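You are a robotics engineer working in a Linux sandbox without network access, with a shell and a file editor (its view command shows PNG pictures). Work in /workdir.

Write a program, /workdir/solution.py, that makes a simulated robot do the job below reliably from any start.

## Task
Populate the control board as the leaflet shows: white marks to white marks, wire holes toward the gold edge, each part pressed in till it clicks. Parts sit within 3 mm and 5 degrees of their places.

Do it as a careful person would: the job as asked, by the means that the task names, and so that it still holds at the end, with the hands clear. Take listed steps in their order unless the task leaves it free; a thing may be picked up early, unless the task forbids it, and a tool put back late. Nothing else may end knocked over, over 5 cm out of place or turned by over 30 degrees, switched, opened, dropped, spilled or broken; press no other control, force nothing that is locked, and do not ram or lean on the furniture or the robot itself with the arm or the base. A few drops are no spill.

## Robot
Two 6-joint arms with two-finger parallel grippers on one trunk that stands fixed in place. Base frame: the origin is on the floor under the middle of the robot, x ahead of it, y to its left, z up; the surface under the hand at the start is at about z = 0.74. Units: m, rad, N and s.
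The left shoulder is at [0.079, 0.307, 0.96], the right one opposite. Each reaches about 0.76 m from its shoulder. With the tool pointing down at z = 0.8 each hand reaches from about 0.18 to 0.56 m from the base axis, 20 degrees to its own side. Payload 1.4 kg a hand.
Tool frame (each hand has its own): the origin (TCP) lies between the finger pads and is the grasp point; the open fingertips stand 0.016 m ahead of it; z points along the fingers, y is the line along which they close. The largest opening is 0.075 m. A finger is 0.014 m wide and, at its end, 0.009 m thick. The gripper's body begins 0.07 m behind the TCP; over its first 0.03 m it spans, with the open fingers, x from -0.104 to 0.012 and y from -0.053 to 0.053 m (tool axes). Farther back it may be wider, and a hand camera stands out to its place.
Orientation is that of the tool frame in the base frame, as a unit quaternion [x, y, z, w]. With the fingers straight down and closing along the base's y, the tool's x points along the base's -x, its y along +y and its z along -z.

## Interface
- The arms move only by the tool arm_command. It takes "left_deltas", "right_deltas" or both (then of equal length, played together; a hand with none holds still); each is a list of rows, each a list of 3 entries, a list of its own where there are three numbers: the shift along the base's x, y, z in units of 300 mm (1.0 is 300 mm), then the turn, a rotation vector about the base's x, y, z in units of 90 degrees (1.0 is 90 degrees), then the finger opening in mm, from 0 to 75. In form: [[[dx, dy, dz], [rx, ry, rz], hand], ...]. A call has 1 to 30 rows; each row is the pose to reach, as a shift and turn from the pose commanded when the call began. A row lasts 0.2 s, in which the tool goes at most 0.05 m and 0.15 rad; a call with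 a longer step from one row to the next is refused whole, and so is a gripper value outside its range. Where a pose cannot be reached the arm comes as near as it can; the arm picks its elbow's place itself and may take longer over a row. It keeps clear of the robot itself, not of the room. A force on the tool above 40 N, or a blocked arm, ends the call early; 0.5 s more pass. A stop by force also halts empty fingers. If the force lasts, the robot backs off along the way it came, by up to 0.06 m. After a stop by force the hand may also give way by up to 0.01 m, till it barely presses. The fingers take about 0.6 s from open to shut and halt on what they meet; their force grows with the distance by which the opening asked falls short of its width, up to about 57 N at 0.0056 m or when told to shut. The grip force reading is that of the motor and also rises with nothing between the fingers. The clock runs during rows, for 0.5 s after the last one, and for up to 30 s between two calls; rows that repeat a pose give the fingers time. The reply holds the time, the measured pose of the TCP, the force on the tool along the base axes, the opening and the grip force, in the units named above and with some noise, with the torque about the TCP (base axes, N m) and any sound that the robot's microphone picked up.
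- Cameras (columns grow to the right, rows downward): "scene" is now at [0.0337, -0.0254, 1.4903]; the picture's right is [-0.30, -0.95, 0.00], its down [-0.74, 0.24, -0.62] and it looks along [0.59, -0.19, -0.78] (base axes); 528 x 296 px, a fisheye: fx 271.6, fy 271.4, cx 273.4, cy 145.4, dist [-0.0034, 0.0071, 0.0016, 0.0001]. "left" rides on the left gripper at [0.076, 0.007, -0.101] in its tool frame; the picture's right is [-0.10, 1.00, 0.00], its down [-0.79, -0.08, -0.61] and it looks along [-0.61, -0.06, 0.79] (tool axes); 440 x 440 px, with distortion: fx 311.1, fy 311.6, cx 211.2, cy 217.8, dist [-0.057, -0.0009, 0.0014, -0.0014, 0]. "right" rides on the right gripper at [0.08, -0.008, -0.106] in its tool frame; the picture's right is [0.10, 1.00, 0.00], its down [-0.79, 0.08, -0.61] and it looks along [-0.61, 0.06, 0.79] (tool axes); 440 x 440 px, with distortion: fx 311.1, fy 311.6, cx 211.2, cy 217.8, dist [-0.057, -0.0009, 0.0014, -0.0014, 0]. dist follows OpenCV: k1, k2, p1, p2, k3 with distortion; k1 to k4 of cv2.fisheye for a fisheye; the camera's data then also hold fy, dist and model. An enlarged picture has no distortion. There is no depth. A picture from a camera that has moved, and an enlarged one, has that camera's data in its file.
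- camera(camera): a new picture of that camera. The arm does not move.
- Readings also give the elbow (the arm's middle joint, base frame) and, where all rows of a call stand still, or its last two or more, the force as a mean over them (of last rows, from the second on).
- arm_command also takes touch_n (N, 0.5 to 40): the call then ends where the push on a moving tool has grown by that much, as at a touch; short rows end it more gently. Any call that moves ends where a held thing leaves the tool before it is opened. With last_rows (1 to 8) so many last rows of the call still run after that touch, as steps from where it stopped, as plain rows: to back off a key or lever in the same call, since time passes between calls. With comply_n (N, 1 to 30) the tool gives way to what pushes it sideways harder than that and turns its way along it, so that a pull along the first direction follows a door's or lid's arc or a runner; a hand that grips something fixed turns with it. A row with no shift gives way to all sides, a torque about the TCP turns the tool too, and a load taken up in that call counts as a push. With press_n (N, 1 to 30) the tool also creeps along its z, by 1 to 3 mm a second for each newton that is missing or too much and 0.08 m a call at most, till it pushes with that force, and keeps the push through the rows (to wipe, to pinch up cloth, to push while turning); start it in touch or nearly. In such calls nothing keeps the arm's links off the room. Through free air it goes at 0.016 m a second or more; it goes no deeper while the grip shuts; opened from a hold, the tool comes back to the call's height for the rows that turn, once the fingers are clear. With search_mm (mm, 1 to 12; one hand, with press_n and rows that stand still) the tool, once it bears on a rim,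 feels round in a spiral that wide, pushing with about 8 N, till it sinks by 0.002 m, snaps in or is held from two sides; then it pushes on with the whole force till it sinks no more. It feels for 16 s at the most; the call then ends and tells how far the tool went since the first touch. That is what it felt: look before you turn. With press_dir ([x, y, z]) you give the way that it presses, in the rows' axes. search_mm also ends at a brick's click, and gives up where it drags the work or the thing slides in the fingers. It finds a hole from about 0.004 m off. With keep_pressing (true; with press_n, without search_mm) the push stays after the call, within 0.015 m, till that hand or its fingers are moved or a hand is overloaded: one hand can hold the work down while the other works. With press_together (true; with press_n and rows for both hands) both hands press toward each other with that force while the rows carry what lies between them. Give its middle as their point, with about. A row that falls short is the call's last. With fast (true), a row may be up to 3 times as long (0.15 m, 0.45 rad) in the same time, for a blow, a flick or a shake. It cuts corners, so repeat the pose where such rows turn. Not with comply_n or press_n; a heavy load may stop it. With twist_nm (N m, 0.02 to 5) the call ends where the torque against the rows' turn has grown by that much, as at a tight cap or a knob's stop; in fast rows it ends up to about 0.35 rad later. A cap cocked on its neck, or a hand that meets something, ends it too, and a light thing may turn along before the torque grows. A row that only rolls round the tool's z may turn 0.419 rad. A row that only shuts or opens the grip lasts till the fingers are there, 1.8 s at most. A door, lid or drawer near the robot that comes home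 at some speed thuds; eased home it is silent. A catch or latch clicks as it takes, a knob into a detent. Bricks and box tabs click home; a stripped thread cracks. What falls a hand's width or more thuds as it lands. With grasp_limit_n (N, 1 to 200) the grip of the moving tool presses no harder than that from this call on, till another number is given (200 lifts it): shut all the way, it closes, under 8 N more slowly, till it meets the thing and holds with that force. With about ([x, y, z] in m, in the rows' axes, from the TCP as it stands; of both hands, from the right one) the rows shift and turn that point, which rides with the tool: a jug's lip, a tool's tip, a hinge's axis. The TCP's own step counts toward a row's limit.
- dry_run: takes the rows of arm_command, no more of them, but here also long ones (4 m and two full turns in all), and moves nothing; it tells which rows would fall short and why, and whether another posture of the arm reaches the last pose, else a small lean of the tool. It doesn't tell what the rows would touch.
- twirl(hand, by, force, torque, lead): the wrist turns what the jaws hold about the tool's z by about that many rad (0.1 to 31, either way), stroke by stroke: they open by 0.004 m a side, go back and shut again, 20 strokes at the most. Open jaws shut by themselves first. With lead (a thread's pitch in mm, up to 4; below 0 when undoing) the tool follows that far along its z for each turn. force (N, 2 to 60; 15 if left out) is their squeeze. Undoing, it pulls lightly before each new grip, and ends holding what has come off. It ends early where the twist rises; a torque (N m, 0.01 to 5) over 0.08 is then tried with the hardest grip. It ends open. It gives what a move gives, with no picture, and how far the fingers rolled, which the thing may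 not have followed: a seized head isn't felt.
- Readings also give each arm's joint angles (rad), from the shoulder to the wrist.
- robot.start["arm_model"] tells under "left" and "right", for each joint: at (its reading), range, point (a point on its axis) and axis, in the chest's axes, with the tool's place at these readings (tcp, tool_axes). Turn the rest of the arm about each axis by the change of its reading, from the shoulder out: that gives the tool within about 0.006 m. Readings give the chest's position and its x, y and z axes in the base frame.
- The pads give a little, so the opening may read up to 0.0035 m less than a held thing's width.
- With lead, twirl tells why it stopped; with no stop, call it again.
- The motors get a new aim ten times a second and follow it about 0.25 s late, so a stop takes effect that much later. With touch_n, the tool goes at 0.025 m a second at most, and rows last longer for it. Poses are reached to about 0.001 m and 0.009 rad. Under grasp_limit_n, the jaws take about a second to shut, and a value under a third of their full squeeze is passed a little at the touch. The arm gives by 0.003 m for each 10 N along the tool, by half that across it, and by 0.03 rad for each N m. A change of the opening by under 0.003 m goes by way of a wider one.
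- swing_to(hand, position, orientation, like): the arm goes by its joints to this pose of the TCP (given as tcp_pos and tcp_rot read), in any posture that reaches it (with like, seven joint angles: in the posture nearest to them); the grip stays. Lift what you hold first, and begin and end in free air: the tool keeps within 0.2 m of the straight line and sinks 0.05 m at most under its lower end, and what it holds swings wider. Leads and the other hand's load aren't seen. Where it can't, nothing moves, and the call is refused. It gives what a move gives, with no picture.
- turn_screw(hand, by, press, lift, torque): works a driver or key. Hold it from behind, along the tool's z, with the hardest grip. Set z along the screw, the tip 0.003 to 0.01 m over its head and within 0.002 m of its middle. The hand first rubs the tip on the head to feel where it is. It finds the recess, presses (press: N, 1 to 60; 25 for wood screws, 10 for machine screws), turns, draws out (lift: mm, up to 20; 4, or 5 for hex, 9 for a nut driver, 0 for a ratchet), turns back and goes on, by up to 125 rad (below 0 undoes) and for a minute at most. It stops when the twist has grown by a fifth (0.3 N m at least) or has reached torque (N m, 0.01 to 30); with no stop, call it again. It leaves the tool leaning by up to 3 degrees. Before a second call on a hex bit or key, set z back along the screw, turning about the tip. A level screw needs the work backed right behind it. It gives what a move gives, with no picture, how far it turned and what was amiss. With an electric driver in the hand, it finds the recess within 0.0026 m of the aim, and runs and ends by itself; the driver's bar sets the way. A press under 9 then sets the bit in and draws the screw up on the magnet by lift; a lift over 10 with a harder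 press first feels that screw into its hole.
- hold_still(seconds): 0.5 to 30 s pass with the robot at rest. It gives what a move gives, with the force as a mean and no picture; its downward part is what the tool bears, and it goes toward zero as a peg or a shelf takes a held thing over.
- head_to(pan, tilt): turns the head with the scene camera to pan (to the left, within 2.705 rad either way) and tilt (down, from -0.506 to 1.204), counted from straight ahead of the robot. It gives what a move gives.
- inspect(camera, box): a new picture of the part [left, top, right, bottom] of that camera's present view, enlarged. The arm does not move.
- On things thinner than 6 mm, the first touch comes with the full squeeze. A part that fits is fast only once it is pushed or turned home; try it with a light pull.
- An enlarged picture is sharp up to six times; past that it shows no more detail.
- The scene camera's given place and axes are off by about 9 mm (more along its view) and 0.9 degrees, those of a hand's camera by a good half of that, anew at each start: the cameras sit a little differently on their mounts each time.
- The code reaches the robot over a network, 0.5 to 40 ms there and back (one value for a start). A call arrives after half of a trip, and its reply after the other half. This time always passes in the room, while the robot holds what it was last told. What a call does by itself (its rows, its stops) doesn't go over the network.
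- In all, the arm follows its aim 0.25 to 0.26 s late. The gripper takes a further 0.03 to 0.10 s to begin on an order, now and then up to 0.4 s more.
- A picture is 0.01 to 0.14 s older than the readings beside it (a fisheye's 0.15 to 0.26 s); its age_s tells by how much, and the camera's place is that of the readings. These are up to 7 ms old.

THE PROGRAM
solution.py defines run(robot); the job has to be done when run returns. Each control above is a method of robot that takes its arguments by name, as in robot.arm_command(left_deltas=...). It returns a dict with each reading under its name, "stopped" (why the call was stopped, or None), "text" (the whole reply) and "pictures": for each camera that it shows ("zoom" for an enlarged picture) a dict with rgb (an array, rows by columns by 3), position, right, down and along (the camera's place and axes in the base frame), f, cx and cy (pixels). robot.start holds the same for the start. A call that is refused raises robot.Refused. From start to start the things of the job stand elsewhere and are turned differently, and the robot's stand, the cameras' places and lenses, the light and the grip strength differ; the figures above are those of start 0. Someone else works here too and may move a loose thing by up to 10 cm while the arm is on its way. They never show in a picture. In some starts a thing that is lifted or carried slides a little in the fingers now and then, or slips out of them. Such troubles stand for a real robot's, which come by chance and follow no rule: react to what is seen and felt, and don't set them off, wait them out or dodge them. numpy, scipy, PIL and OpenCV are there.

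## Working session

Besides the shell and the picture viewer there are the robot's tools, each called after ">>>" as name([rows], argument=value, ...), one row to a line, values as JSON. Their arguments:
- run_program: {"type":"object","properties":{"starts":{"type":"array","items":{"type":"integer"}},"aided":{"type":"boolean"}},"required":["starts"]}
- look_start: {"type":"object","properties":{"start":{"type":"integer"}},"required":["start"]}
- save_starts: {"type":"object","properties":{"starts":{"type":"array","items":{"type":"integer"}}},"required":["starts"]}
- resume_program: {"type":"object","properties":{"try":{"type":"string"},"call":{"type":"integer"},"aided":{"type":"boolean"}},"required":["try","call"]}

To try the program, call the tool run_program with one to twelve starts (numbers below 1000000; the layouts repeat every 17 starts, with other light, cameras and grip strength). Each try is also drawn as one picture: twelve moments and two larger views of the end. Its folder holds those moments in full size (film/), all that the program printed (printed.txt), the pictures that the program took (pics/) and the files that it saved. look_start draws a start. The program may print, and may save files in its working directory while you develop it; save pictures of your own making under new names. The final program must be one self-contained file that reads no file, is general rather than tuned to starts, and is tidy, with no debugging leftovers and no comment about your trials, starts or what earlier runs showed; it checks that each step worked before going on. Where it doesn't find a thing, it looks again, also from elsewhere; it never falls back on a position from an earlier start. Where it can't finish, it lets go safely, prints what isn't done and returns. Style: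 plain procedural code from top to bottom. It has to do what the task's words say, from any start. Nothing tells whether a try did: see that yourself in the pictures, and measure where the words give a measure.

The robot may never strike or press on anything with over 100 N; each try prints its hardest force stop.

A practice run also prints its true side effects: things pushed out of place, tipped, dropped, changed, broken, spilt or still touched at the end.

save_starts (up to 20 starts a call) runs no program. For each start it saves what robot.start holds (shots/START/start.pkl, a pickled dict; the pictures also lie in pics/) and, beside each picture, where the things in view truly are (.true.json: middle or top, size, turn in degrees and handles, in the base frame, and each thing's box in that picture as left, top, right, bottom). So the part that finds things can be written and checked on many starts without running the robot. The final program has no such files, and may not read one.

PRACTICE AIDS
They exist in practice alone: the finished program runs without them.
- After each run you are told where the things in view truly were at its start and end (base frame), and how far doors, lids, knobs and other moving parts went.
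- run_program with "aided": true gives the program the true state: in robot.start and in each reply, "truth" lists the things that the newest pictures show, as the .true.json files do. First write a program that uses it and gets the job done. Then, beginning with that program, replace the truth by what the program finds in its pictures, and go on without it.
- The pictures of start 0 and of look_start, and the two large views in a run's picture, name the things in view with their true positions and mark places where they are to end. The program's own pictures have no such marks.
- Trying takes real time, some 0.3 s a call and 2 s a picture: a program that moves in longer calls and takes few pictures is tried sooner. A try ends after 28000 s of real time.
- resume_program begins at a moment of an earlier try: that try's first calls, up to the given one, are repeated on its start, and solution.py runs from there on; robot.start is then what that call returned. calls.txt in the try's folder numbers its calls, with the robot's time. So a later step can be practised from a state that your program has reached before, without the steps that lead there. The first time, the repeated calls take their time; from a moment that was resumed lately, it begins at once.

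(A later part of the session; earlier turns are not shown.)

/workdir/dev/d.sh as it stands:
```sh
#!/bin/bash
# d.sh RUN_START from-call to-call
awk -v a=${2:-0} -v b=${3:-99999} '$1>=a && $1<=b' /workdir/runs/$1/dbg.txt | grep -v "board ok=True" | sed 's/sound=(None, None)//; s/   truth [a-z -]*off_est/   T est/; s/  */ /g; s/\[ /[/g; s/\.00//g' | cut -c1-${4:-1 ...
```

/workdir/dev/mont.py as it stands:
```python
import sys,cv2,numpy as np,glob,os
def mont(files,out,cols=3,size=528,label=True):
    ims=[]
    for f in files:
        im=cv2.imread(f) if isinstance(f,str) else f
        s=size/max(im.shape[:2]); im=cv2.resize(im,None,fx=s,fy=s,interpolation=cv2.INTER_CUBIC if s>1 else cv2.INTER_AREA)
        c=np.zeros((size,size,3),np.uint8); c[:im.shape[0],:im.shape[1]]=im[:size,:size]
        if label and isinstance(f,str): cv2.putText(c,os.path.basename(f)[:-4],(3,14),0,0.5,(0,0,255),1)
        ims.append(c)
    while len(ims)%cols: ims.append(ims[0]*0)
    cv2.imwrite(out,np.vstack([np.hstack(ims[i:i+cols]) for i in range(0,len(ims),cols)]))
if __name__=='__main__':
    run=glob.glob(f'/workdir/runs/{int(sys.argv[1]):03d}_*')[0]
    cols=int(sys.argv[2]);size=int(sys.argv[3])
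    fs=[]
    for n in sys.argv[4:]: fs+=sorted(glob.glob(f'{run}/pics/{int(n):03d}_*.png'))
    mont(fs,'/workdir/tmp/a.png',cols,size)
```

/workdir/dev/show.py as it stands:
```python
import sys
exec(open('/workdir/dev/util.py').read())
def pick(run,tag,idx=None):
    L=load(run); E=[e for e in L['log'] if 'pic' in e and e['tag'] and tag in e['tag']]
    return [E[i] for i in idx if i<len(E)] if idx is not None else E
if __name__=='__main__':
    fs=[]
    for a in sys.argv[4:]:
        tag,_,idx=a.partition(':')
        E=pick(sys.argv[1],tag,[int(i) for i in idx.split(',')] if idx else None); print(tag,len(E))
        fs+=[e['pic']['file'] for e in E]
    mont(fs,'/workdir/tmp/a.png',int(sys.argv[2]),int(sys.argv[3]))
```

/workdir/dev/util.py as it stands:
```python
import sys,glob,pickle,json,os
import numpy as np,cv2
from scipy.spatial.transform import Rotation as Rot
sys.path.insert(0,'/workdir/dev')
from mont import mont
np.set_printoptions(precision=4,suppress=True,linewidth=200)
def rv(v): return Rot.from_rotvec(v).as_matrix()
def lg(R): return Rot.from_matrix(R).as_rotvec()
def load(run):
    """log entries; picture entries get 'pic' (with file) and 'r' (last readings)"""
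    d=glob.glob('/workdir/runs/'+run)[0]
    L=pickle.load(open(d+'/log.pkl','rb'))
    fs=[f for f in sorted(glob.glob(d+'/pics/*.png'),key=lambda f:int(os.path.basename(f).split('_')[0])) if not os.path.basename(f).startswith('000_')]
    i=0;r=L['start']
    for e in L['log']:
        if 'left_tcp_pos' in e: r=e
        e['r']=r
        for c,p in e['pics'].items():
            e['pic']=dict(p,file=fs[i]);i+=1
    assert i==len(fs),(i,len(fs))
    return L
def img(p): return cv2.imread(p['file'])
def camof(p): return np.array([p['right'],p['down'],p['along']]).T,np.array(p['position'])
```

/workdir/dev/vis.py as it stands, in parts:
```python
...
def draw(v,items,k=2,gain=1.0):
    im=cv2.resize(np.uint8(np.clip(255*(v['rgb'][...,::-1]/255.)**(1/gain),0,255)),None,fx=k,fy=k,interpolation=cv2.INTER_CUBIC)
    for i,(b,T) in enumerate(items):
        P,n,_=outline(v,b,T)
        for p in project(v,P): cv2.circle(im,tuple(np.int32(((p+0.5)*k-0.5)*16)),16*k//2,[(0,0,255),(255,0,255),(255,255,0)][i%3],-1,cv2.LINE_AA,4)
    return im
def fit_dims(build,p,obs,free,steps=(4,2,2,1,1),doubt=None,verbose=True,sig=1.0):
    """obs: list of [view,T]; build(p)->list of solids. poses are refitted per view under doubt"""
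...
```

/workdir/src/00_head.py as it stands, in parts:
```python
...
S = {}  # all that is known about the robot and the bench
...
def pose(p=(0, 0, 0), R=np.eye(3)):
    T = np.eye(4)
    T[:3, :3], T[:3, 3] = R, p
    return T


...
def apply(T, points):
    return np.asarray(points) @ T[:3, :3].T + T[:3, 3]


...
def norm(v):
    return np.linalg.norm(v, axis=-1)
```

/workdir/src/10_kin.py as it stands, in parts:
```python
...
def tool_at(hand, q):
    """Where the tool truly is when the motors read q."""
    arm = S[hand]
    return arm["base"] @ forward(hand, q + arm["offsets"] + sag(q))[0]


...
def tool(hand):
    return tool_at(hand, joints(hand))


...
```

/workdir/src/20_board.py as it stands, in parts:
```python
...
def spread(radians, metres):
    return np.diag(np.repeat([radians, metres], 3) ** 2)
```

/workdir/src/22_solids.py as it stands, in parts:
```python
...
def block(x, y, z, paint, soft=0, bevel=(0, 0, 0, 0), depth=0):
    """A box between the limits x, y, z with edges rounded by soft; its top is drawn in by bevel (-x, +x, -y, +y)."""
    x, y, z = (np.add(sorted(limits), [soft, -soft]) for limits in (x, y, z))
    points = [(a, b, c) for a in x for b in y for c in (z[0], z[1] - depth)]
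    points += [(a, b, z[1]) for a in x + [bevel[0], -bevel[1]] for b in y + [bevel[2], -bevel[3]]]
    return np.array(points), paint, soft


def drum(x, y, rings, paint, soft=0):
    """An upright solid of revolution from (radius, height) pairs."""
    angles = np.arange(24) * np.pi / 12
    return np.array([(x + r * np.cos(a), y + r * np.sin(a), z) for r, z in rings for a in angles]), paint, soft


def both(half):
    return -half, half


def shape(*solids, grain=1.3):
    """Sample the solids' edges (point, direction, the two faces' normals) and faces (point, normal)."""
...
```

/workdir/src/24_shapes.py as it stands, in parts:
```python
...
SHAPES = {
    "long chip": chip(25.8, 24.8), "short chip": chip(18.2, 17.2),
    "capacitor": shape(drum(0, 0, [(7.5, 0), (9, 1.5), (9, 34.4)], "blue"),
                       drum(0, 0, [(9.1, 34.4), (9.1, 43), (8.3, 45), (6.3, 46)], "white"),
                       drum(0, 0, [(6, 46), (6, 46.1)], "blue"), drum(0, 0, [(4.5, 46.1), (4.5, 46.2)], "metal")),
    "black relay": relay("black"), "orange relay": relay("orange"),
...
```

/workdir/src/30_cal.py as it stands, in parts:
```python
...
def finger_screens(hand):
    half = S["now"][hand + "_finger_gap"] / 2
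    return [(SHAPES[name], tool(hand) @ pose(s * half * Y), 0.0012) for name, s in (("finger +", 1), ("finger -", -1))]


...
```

```bash
cd /workdir; dev/d.sh 021_start11 59 347 | grep -v "seen\|down\|settled\|shut\|eased" | head -120 | cut -c1-120
```

```text
59 learnt right n=10 fit=[10. 12.3 6.2 24.9 68.4 11.9 1.3 -5.7 -1.1 -3.7 8.5 2.3 3.4 -11. 9.3 -2.6 -6.7 0.5]
59 ===== long chip
60 choice left cost=1.70 tilt=10 width=15.80 at=[-71.8 181. -10.9]
73 grasp score=0.92 change=[6.5 12.6 2.3 -0.2 -0. -0.2]
74 T est=[-0.3 -0.6 -2.3] off_goal=[0. -0. 12.5] yaw=-89 tilt=0
79 T est=[0.3 -0. -2.2] off_goal=[0. -0. 5.5] yaw=-90 tilt=1
80 entered miss=[2.1 -4.9 -1.9 -0.1 0.2 5.9] 
81 T est=[0. -0.3 -1.5] off_goal=[0. -0. 4.5] yaw=-90 tilt=1
82 pressed force=5 miss=[0.1 -1.5 -0.4 -0.5 -0.2 3.5] felt=[0.3 -0.4 7.6] 
83 ! snap None []
83 pressed force=12 miss=[-1.3 -1.5 1.7 0.5 -0.5 -0. ] felt=[-0.8 0.3 14.6] sound=('snap', None)
87 T est=[0. -0. -0.5] off_goal=[0. -0. -0.5] yaw=-90 tilt=0
87 ===== short chip
88 choice left cost=0.57 tilt=10 width=15.80 at=[-59.7 250.4 -10.9]
98 grasp score=0.91 change=[14.5 23.7 -7.1 1.1 0.1 -0.6]
99 T est=[-0.1 -0.2 -3.1] off_goal=[0. 2. 10.5] yaw=-89 tilt=1
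101 T est=[-0.4 -0.6 -3. ] off_goal=[0. 0. 5.5] yaw=-90 tilt=1
102 entered miss=[0.7 -3.8 -1.1 0.7 0.3 5.5] 
103 T est=[-0.7 -0.3 -2. ] off_goal=[0. 0. 3.5] yaw=-90 tilt=1
104 pressed force=5 miss=[-2.8 -3.9 -2.9 -0.3 -0.2 3.1] felt=[-1.6 3.1 7. ] 
105 ! snap None []
105 pressed force=12 miss=[-1.8 -2.3 -0.8 -0.4 -0.3 -0.9] felt=[-0.6 1.6 13.8] sound=('snap', None)
109 T est=[0. 0. -0.5] off_goal=[0. 0. -0.5] yaw=-90 tilt=1
109 ===== capacitor
110 choice right cost=3.87 tilt=35 width=18 at=[40.3 -330.1 11.1]
120 layover cost=4.79 at=[223.1 -20. -6.9] lean=1
125 choice right cost=0.92 tilt=-35 width=18 at=[200. -20. -6.9]
135 grasp score=0.78 change=[-1.3 14.7 -0.8 1.5 0. -2.5]
136 T est=[-0.4 -0.8 -0.8] off_goal=[4. -3.9 26. ] yaw=-90 tilt=152
144 T est=[-1.5 -0. -0.4] off_goal=[-2. -0.9 15. ] yaw=-90 tilt=152
145 entered miss=[5.3 -4.8 0.5 -0. 0.9 11.7] 
146 T est=[-1. 0.2 0.2] off_goal=[-1. 1.1 12. ] yaw=-90 tilt=152
147 pressed force=5 miss=[-6.2 -6.2 -2.8 1. -1.7 4.6] felt=[0.6 1.2 3.8] 
148 ! snap None []
148 pressed force=12 miss=[-10. -4.8 -3.3 -0.1 -3.8 -4. ] felt=[-1. -1.3 10.5] sound=('snap', None)
152 T est=[-0. -0.9 0. ] off_goal=[-0. -0.9 0. ] yaw=-90 tilt=153
152 ===== capacitor
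153 choice right cost=3.87 tilt=35 width=18 at=[40.3 -230. 11.1]
161 layover cost=4.79 at=[180. 91.6 -6.9] lean=1
166 choice right cost=0.92 tilt=-35 width=18 at=[160. 80. -6.9]
178 grasp score=0.77 change=[-0.7 22.6 0.8 -0.2 0. -2.5]
179 T est=[-0.1 -0.3 -0.3] off_goal=[-0. -2.9 28. ] yaw=-90 tilt=26
182 T est=[-0.5 -0.4 -0.5] off_goal=[-1. -0.9 15. ] yaw=-90 tilt=25
183 entered miss=[9.4 -6.6 -0.5 0.8 1.4 12.8] 
184 T est=[-0.9 -0.4 0.2] off_goal=[-0. 1.1 13. ] yaw=-90 tilt=25
185 pressed force=5 miss=[-4.6 -0.6 4.3 -1.9 -0.5 5.5] felt=[-0.1 0. 2.6] 
186 pressed force=12 miss=[-7.5 -2.1 1.5 -1.8 -1.5 -0.4] felt=[0.9 0.6 12. ] 
187 pressed force=20 miss=[-16. 4.6 -0.6 -2.8 -4. -2.8] felt=[0.3 -0.3 19. ] 
188 pressed force=30 miss=[-30.4 18.2 3.3 -7.4 -7.5 -9.8] felt=[1. 0.1 25.6] 
190 T est=[0.6 -0.2 0.9] off_goal=[-0. -0.9 2. ] yaw=-90 tilt=26
192 board ok=False
193 grasp score=0.61 change=[0.3 10.8 0.8 1.1 -0.1 -1.7]
194 T est=[-0. 1.6 -1.2] off_goal=[-5. -4.9 20. ] yaw=-90 tilt=27
201 T est=[0.1 0.6 -1.8] off_goal=[-0. 0.1 15. ] yaw=-90 tilt=26
202 entered miss=[-3.9 0.9 -1. -0.4 -1. 12. ] 
203 T est=[0.5 1.1 -1. ] off_goal=[-0. 0.1 11. ] yaw=-90 tilt=26
204 pressed force=5 miss=[-8.6 1.6 2.9 -1. -2. 8. ] felt=[1.1 -0.3 4.1] 
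205 pressed force=12 miss=[-8.6 0.4 6.5 -2.5 -2.7 4.9] felt=[1.6 0. 11. ] 
206 pressed force=20 miss=[-15.4 -0.7 3.4 -4. -5.2 -1.8] felt=[0. 1. 15.1] 
207 pressed force=30 miss=[-22.4 4.8 4.4 -6.4 -7.7 -4.8] felt=[1.8 2.7 21.1] 
209 T est=[0.5 0.9 -0.6] off_goal=[-0. 0.1 2. ] yaw=-90 tilt=25
211 board ok=False
212 grasp score=0.60 change=[1. -13.8 3.2 -0.6 0. 0.5]
213 T est=[-0.2 0.2 -2.1] off_goal=[-0. 0.1 23. ] yaw=-90 tilt=25
218 T est=[-0.7 -0.2 -2.2] off_goal=[-0. 0.1 15. ] yaw=-90 tilt=26
219 entered miss=[-0. -3. 1.9 -0.2 0.3 11.5] 
220 T est=[0.2 -0.2 -0.5] off_goal=[-0. 0.1 11. ] yaw=-90 tilt=26
221 pressed force=5 miss=[-9.7 -5. 6.1 -0.7 -1.4 5.1] felt=[-0.4 1.1 0. ] 
222 pressed force=12 miss=[-9.2 -7.6 7.1 -1.5 -1.7 1.7] felt=[0.6 1. 8.1] 
223 pressed force=20 miss=[-12.6 -6. 4.5 -2.9 -3.9 -1.4] felt=[0.4 -1.6 17.2] 
224 pressed force=30 miss=[-23.9 2.9 8.7 -5.6 -7.2 -4.6] felt=[0.4 0.8 21. ] 
226 T est=[0. 0.6 -0.8] off_goal=[-0. 0.1 2. ] yaw=-90 tilt=25
228 board ok=False
229 grasp score=0.61 change=[3.8 -16.1 1.3 -0.5 0. 0.3]
230 T est=[-0.6 -0.9 -1.9] off_goal=[1. 0.1 23. ] yaw=-90 tilt=25
235 T est=[-0.7 -0.5 -1.4] off_goal=[-0. 0.1 15. ] yaw=-90 tilt=26
236 entered miss=[-0.8 0.4 1.3 -0.4 0.4 11.4] 
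237 T est=[0.4 -0.3 -0.4] off_goal=[-0. 0.1 11. ] yaw=-90 tilt=26
238 pressed force=5 miss=[-4.2 -0.9 4.8 -1.5 -0.5 7.2] felt=[0.8 0.1 1.6] 
239 pressed force=12 miss=[-6.2 -3.8 2.8 -2.3 -1.5 0.8] felt=[1.2 -0.1 10.2] 
240 pressed force=20 miss=[-10.8 -0.2 2.7 -3.6 -3.2 -1.1] felt=[0.2 -1.6 17.6] 
241 pressed force=30 miss=[-26.4 11.9 3.6 -7. -7. -5.9] felt=[0. 2.2 23.5] 
243 T est=[0.8 -0.3 -1.1] off_goal=[-0. 0.1 2. ] yaw=-90 tilt=25
245 layover cost=4.19 at=[160. -463.1 -6.9] lean=0
252 choice right cost=0.92 tilt=-35 width=18 at=[160. -440. -6.9]
263 board ok=False
264 grasp score=0.79 change=[-2.6 13.7 -3.1 -1.3 0.1 -0.5]
265 T est=[0.5 -0.7 -0.3] off_goal=[1. -1.9 24. ] yaw=-89 tilt=45
268 T est=[-0.9 0.5 -0.3] off_goal=[-1. 1.1 16. ] yaw=-90 tilt=45
269 entered miss=[12.3 -0.6 1.8 0. 1.2 13.4] 
270 T est=[-1. 0.8 1.5] off_goal=[-1. 2.1 15. ] yaw=-89 tilt=45
271 pressed force=5 miss=[10.1 -2.1 0.2 -0.4 1. 12.6] felt=[-1. -1.2 7.9] 
272 pressed force=12 miss=[4.8 2.3 0.2 -1.4 -0.3 10.5] felt=[-0.7 -0.3 13.9] 
273 pressed force=20 miss=[-6.7 12.8 -1.6 -4.4 -3.9 5.7] felt=[0.5 -1.3 21.4] 
274 pressed force=30 miss=[-26.7 25.6 -3.3 -7.3 -8.4 -4.9] felt=[-0.7 -0.9 27.2] 
276 T est=[0.7 -0.7 3.4] off_goal=[-1. -1.9 9. ] yaw=-91 tilt=49
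279 grasp score=0.75 change=[-0.2 -352.2 1.4 -2.1 0.1 -0.7]
280 T est=[0.1 -12.8 2.8] off_goal=[-1. -0.9 33. ] yaw=-90 tilt=49
283 T est=[-1.2 -12.9 2.8] off_goal=[-1. -12.9 19. ] yaw=-91 tilt=45
284 entered miss=[-3. -7.8 2.5 0.2 -0.3 10.1] 
285 T est=[-0.3 -12.6 3. ] off_goal=[-0. -12.9 13. ] yaw=-90 tilt=45
286 pressed force=5 miss=[-6.8 -6.5 5.3 -0.8 0. 3.8] felt=[1.7 2. 4.8] 
287 ! snap None []
287 pressed force=12 miss=[-6.8 -7.3 6.2 -0.4 -1. -3.6] felt=[0.4 0. 12.4] sound=('snap', None)
291 T est=[-0. -12.9 1. ] off_goal=[-0. -12.9 1. ] yaw=-90 tilt=44
291 ===== capacitor
292 choice right cost=3.87 tilt=34.99 width=18 at=[40.3 -280. 11.1]
296 choice right cost=3.87 tilt=34.99 width=18 at=[41.8 -270.7 11.1]
304 layover cost=4.79 at=[160. 103.1 -6.9] lean=1
314 choice right cost=1.12 tilt=-35 width=18 at=[160. 80. -6.9]
322 choice right cost=1.10 tilt=-35 width=18 at=[153.1 91.6 -6.9]
336 grasp score=0.77 change=[2.3 -6. 4.8 1.8 -0.1 -1.9]
337 T est=[-0.7 -12.4 3. ] off_goal=[-3. -13.9 25. ] yaw=-90 tilt=52
339 T est=[-0.6 -13. 2.6] off_goal=[-1. -12.9 20. ] yaw=-90 tilt=52
340 entered miss=[1.3 0.5 3.2 0.1 0.3 9.8] 
341 T est=[-1.1 -13.2 3.1] off_goal=[-1. -12.9 13. ] yaw=-90 tilt=52
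342 pressed force=5 miss=[-6.7 -8.5 3.7 0.3 -0.9 5.6] felt=[-0.2 -0.7 5.7] 
343 ! snap None []
343 pressed force=12 miss=[-13.4 -6.6 0.1 0.4 -2.6 -1.9] felt=[0.7 0.9 10.4] sound=('snap', None)
347 T est=[-0. -13.9 3. ] off_goal=[-0. -13.9 3. ] yaw=-90 tilt=53
```

```bash
cd /workdir; cat > dev/pic.py <<'E'
import sys,glob,pickle,os
sys.path.insert(0,'/workdir/dev')
from mont import mont
def files(run):
    d='/workdir/runs/'+run; L=pickle.load(open(d+'/log.pkl','rb'))['log']
    fs=[f for f in sorted(glob.glob(d+'/pics/*.png'),key=lambda f:int(os.path.basename(f).split('_')[0])) if not os.path.basename(f).startswith('000_')]
    ns=[e['n'] for e in L for c in e['pics']]
    return dict(zip(ns,fs)),L
if __name__=='__main__':
    out=[]
    for a in sys.argv[3:]:
        if '_start' in a: run=a; F,_=files(run); continue
        out.append(glob.glob('/workdir/runs/%s/d%04d_*.jpg'%(run,int(a[1:])))[0] if a[0]=='d' else F[int(a)])
    mont(out,'/workdir/tmp/a.png',int(sys.argv[1]),int(sys.argv[2]))
E
python3 dev/pic.py 3 400 021_start11 177 192 d193 190 021_start3 520 d521; du -sh runs; df -h /workdir | tail -1
```

```text
1.4G	runs
/dev/vda        252G  2.8G   79G   4% /
```

View /workdir/tmp/a.png

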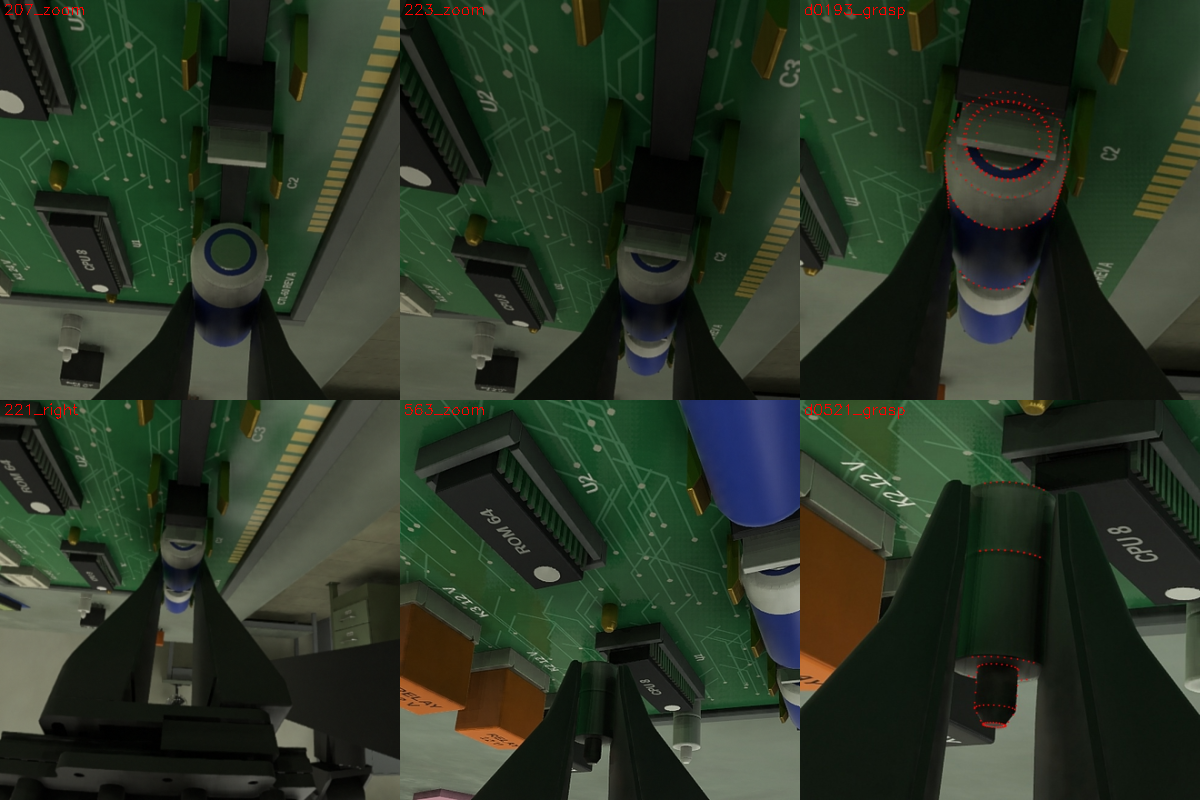

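```bash
cd /workdir; cat > dev/bias.py <<'E'
exec(open('/workdir/dev/vis.py').read())
out={}
for run,last in [a.split(':') for a in sys.argv[1:]]:
  for d in glob.glob('/workdir/runs/'+run):
    D=pickle.load(open(d+'/log.pkl','rb')); L=D['log']
    lay=pickle.load(open('/workdir/tmp/layouts.pkl','rb'))[int(d.split('start')[1])%17]; B=np.r_[lay['board'],0.756]
    for e in L[:int(last)]:
        if 'note' in e and 'fitted' in e['note'] and e['n']<len(L) and 'truth' in L[e['n']]:
            n=L[e['n']]; h=e['args']['camera']; S[h]=n['arms'][h]; name=e['note']['part']
            Tt=tool_at(h,np.delete(n[h+'_joint angles'],2)); m=apply(Tt@e['note']['fitted'],SHAPES[name]['middle']); p=apply(Tt@e['note']['prior'],SHAPES[name]['middle'])
            t=min(n['truth'],key=lambda t:norm(np.array(t['centre'])-B-m)); c=np.array(t['centre'])-B
            if norm(c-m)>0.006: continue
            eye=(Tt@S[h]['mount'])[:3,3]; r=(m-eye)/norm(m-eye); y=Tt[:3,1]; u=np.cross(y,r)
            out.setdefault(name if 'relay' not in name else 'relay',[]).append(np.r_[(c-m)@np.array([r,u,y]).T,(c-p)@Tt[:3,:3]]*1e3)
for k,v in out.items(): v=np.array(v); print('%-12s n=%2d ray,up,side mean'%(k,len(v)),v.mean(0)[:3].round(1),'sd',v.std(0)[:3].round(1),' prior tool xyz mean',v.mean(0)[3:].round(1),'sd',v.std(0)[3:].round(1))
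E
python3 dev/bias.py 021_start0:999 021_start3:530 021_start11:185 021_start7:75
```

```text
Traceback (most recent call last):
  File "/workdir/dev/bias.py", line 10, in <module>
    Tt=tool_at(h,np.delete(n[h+'_joint angles'],2)); m=apply(Tt@e['note']['fitted'],SHAPES[name]['middle']); p=apply(Tt@e['note']['prior'],SHAPES[name]['middle'])
                           ~^^^^^^^^^^^^^^^^^^^
KeyError: 'right_joint angles'
```

```bash
cd /workdir; sed -i "s/Tt=tool_at(h,np.delete(n\[h+'_joint angles'\],2))/r_=[x for x in L[:e['n']] if 'left_tcp_pos' in x][-1]; Tt=tool_at(h,np.delete(r_[h+'_joint angles'],2))/" dev/bias.py; python3 dev/bias.py 021_start0:999 021_start3:530 021_start11:185 021_start7:75
```

```text
long chip    n= 4 ray,up,side mean [ 1.8  0.6 -0.1] sd [0.3 0.2 0.3]  prior tool xyz mean [-0.6 -0.1 -0. ] sd [1.  0.5 1.6]
short chip   n= 3 ray,up,side mean [ 2.7  0.7 -0.3] sd [0.3 0.4 0.1]  prior tool xyz mean [-1.  -0.2  1.6] sd [0.9 0.2 0.6]
capacitor    n= 8 ray,up,side mean [-0.4  0.7  0.3] sd [0.2 0.5 0.5]  prior tool xyz mean [ 2.4  0.4 -2.1] sd [1.  0.5 0.8]
relay        n= 9 ray,up,side mean [-0.2  0.7 -0.1] sd [0.6 0.5 0.5]  prior tool xyz mean [ 1.2 -0.1 -0.6] sd [0.7 0.6 0.9]
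grey plug    n= 2 ray,up,side mean [0.6 0.5 0.6] sd [0.4 0.1 0. ]  prior tool xyz mean [ 1.2  0.7 -0.3] sd [1.  0.1 0.4]
green plug   n= 2 ray,up,side mean [0.9 0.9 0.6] sd [0.3 0.3 0.2]  prior tool xyz mean [-0.1  0.6  0.9] sd [0.8 0.3 0. ]
spacer       n= 5 ray,up,side mean [-0.1  0.5  0.1] sd [0.5 0.3 0.2]  prior tool xyz mean [0.7 0.1 0.2] sd [0.6 0.2 0.6]
display      n= 1 ray,up,side mean [-0.1  0.9 -0.2] sd [0. 0. 0.]  prior tool xyz mean [-0.7 -0.1  0.9] sd [0. 0. 0.]
```

```bash
cd /workdir; cat > dev/dim5.py <<'E'
exec(open('/workdir/dev/vis.py').read())
from pic import files
obs={}
for run,last in [a.split(':') for a in sys.argv[1:]]:
    F,L=files(run)
    lay=pickle.load(open('/workdir/tmp/layouts.pkl','rb'))[int(run.split('start')[1])%17]; B=np.r_[lay['board'],0.7553]
    for e in L[:int(last)]:
        if 'note' in e and 'fitted' in e['note'] and e['n']<len(L) and 'truth' in L[e['n']]:
            n=L[e['n']]; h=e['args']['camera']; S[h]=n['arms'][h]; name=e['note']['part']
            S['now']=[x for x in L[:e['n']] if 'left_tcp_pos' in x][-1]; Tt=tool(h)
            T=Tt@e['note']['fitted']; m=apply(T,SHAPES[name]['middle'])
            t=min(n['truth'],key=lambda t:norm(np.array(t['centre'])-B-m)); c=np.array(t['centre'])-B
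            if norm(c-m)>0.006: continue
            p=e['pics']['zoom']; v={'rgb':np.ascontiguousarray(cv2.imread(F[e['n']])[...,::-1]),'f':p['f'],'c':np.array([p['cx'],p['cy']]),'T':Tt@S[h]['mount'],'screens':finger_screens(h)}
            r=m-v['T'][:3,3]; r/=norm(r)
            obs.setdefault(name,[]).append([v,pose(r*((c-m)@r))@T])
def chipb(p): return [block(both(p['w']), both(p['half']), (p['lo'], 10), "black", 0.4), drum(0, p['dot'], [(p['r'], 10), (p['r'], 10.1)], "white"), *(block(((p['leg']-0.6) * s, p['leg'] * s), both(p['legs']), (0, p['lt']), "any") for s in (1, -1))]
ims=[]
for name,half,legs in (('long chip',25.8,24.8),('short chip',18.2,17.2)):
    p=dict(w=7,half=half,lo=5.5,dot=half-5.5,r=3.2,leg=7.9,legs=legs,lt=8.3)
    o=obs[name]; p=fit_dims(chipb,p,o,list(p),steps=(2,2,1,1),doubt=spread(0.03,0.0003))
    ims+=[draw(v,[(shape(*chipb(p)),T)],2,1.5) for v,T in o[:3]]
mont(ims,'/workdir/tmp/a.png',3,500)
E
OMP_NUM_THREADS=1 python3 dev/dim5.py 021_start0:999 021_start3:530 021_start11:185 021_start7:75
```

```text
w=7.05(0.03) half=26.03(0.15) lo=5.34(0.12) dot=20.52(0.15) r=3.21(0.03) leg=8.00(0.03) legs=25.01(0.15) lt=8.31(0.13) | n 4 score 0.83
w=7.08(0.04) half=18.39(0.10) lo=5.19(0.10) dot=12.84(0.09) r=3.23(0.03) leg=8.10(0.03) legs=17.24(0.08) lt=8.24(0.12) | n 3 score 0.86
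```

View /workdir/tmp/a.png

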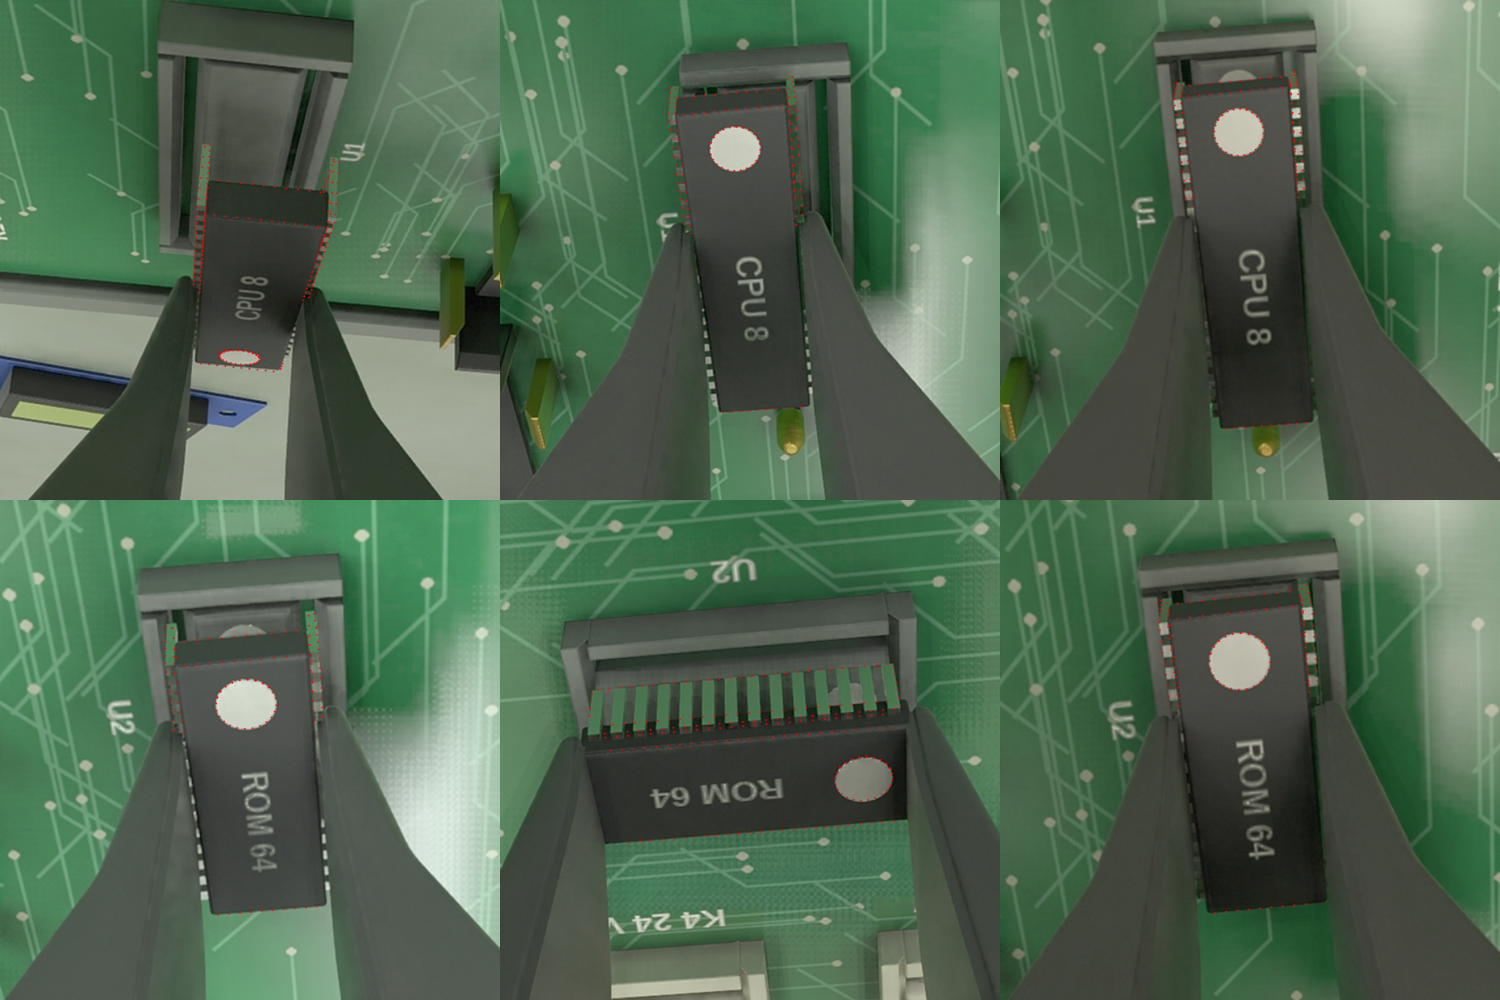

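```bash
cd /workdir; dev/d.sh 021_start11 347 520 110 | grep -v "settled\|eased\|T est\|pressed force=5\|pressed force=20" | head -60
```

```text
347 ===== black relay
348 choice left cost=0 tilt=-0.01 width=21 at=[-1.9 279.6 -1.3]
353 seen black relay score=0.16 shift=[17.3 -15.4 0. ] yaw=-12
363 survey [('orange relay', 0.94), ('orange relay', 0.92), ('display', 0.91), ('yellow fuse', 0.91), ('spacer
364 choice left cost=0 tilt=-0.01 width=21 at=[49.5 257.1 -1.3]
367 seen black relay score=0.93 shift=[0.9 -0.1 -1.7] yaw=0.85
369 down miss=[-0.5 4.2 3.6 -0.3 0.9 -0.2] height=13.48 spare=10
370 shut gap=19.40 width=21
373 board ok=False
374 grasp score=0.91 change=[-1.2 30.6 -2.4 -0.1 0.2 -0.4]
383 entered miss=[-1.9 -4.5 -1.3 0. -0.4 4. ] 
386 pressed force=12 miss=[-4.9 -0.2 -3.3 -0.8 -0.8 2.3] felt=[-0.5 -0.1 14.6] 
388 pressed force=30 miss=[2.7 14.8 -5.1 -4.7 0.7 -4.1] felt=[0.3 0. 29. ] 
392 board ok=False
393 grasp score=0.90 change=[-0.7 2.6 -3.7 0.1 0. -0.2]
397 entered miss=[3.6 1.1 0.5 -0.4 0.4 4.2] 
400 pressed force=12 miss=[0.3 3.4 3.5 -1.3 0.1 2.2] felt=[1.5 -0.7 15.7] 
402 pressed force=30 miss=[5. 19.3 7.6 -5.1 1.6 -4.3] felt=[-1.3 -0.4 30.4] 
406 board ok=False
407 grasp score=0.91 change=[-3.8 -38.6 -3.8 0.2 0.1 -0.3]
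413 entered miss=[2.3 1.2 -2. -0.9 0.7 4.6] 
416 pressed force=12 miss=[-1.2 4.8 3. -1.9 0.3 2.6] felt=[-1.3 0.3 14.4] 
418 pressed force=30 miss=[4.8 18.6 5.3 -5.1 1.4 -4.2] felt=[-1.5 0.2 29.4] 
422 board ok=False
423 grasp score=0.91 change=[-10.3 0.3 -6.2 0.1 0.1 -0.1]
428 entered miss=[-2.5 -2.2 -2.8 1.1 -2. 4.3] 
431 pressed force=12 miss=[-6.8 -1.6 -3.7 0.7 -2.9 2.7] felt=[-0.4 0.5 15.2] 
433 pressed force=30 miss=[-3.5 6.9 -1.6 -2.6 -0.6 -2.4] felt=[-0.8 -0.7 29.3] 
437 layover cost=3.01 at=[160. 80. -16.] lean=0
440 set down miss=[2.3 5.4 1.9 -0.9 -0.4 0.2]
443 choice left cost=0 tilt=0 width=21 at=[160. 80. -1.3]
446 seen black relay score=0.94 shift=[-1.3 -1.1 -0.2] yaw=-0.71
448 down miss=[5.2 4.5 -1.7 -0.4 0.2 -0.5] height=13.50 spare=10
449 shut gap=19.50 width=21
453 board ok=False
454 grasp score=0.91 change=[-4.5 30.1 -21.9 0.6 -0. -0.6]
462 entered miss=[2.6 -0.4 2.4 0.1 -1.2 4.1] 
465 pressed force=12 miss=[1. -2.8 2.4 -1.1 -1.3 2.4] felt=[-0.4 0.1 14.4] 
467 pressed force=30 miss=[6.3 10.2 0.5 -4.6 0.6 -3.6] felt=[-0.6 -0.3 29.7] 
471 board ok=False
472 grasp score=0.91 change=[-1.7 1.9 -0.5 0.2 0.1 -0.2]
476 entered miss=[3. 4.5 1. -0.7 1. 3.9] 
479 pressed force=12 miss=[1.6 7.8 -1. -1.7 0.2 1.9] felt=[-0.4 -0.4 14.9] 
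481 pressed force=30 miss=[7.1 23.1 1.2 -5.3 1.9 -4.6] felt=[-0.2 0.4 30.5] 
485 board ok=False
486 grasp score=0.93 change=[5.7 0.1 4.4 0.1 0. -0.1]
495 entered miss=[2.1 1.5 3.3 0.4 1. 4.3] 
498 pressed force=12 miss=[-1.7 2.9 3.2 -0.4 -0.2 2.3] felt=[1.1 -0.3 16.2] 
500 pressed force=30 miss=[4.7 17.8 7.4 -4. 1.6 -4.2] felt=[-0.5 -0.3 29.9] 
504 board ok=False
505 grasp score=0.93 change=[-2.9 0.2 1. -0.1 -0. 0.1]
509 entered miss=[2.9 -0.7 0.4 -0.7 0.7 4.3] 
512 pressed force=12 miss=[2.9 6.5 4.5 -1. -0. 2.6] felt=[-1.1 -0.4 14.9] 
514 pressed force=30 miss=[7.1 18. 4.6 -3.9 0.5 -2.8] felt=[-0.1 -0.1 29.2] 
518 layover cost=3 at=[160. 80. -16.] lean=0
```

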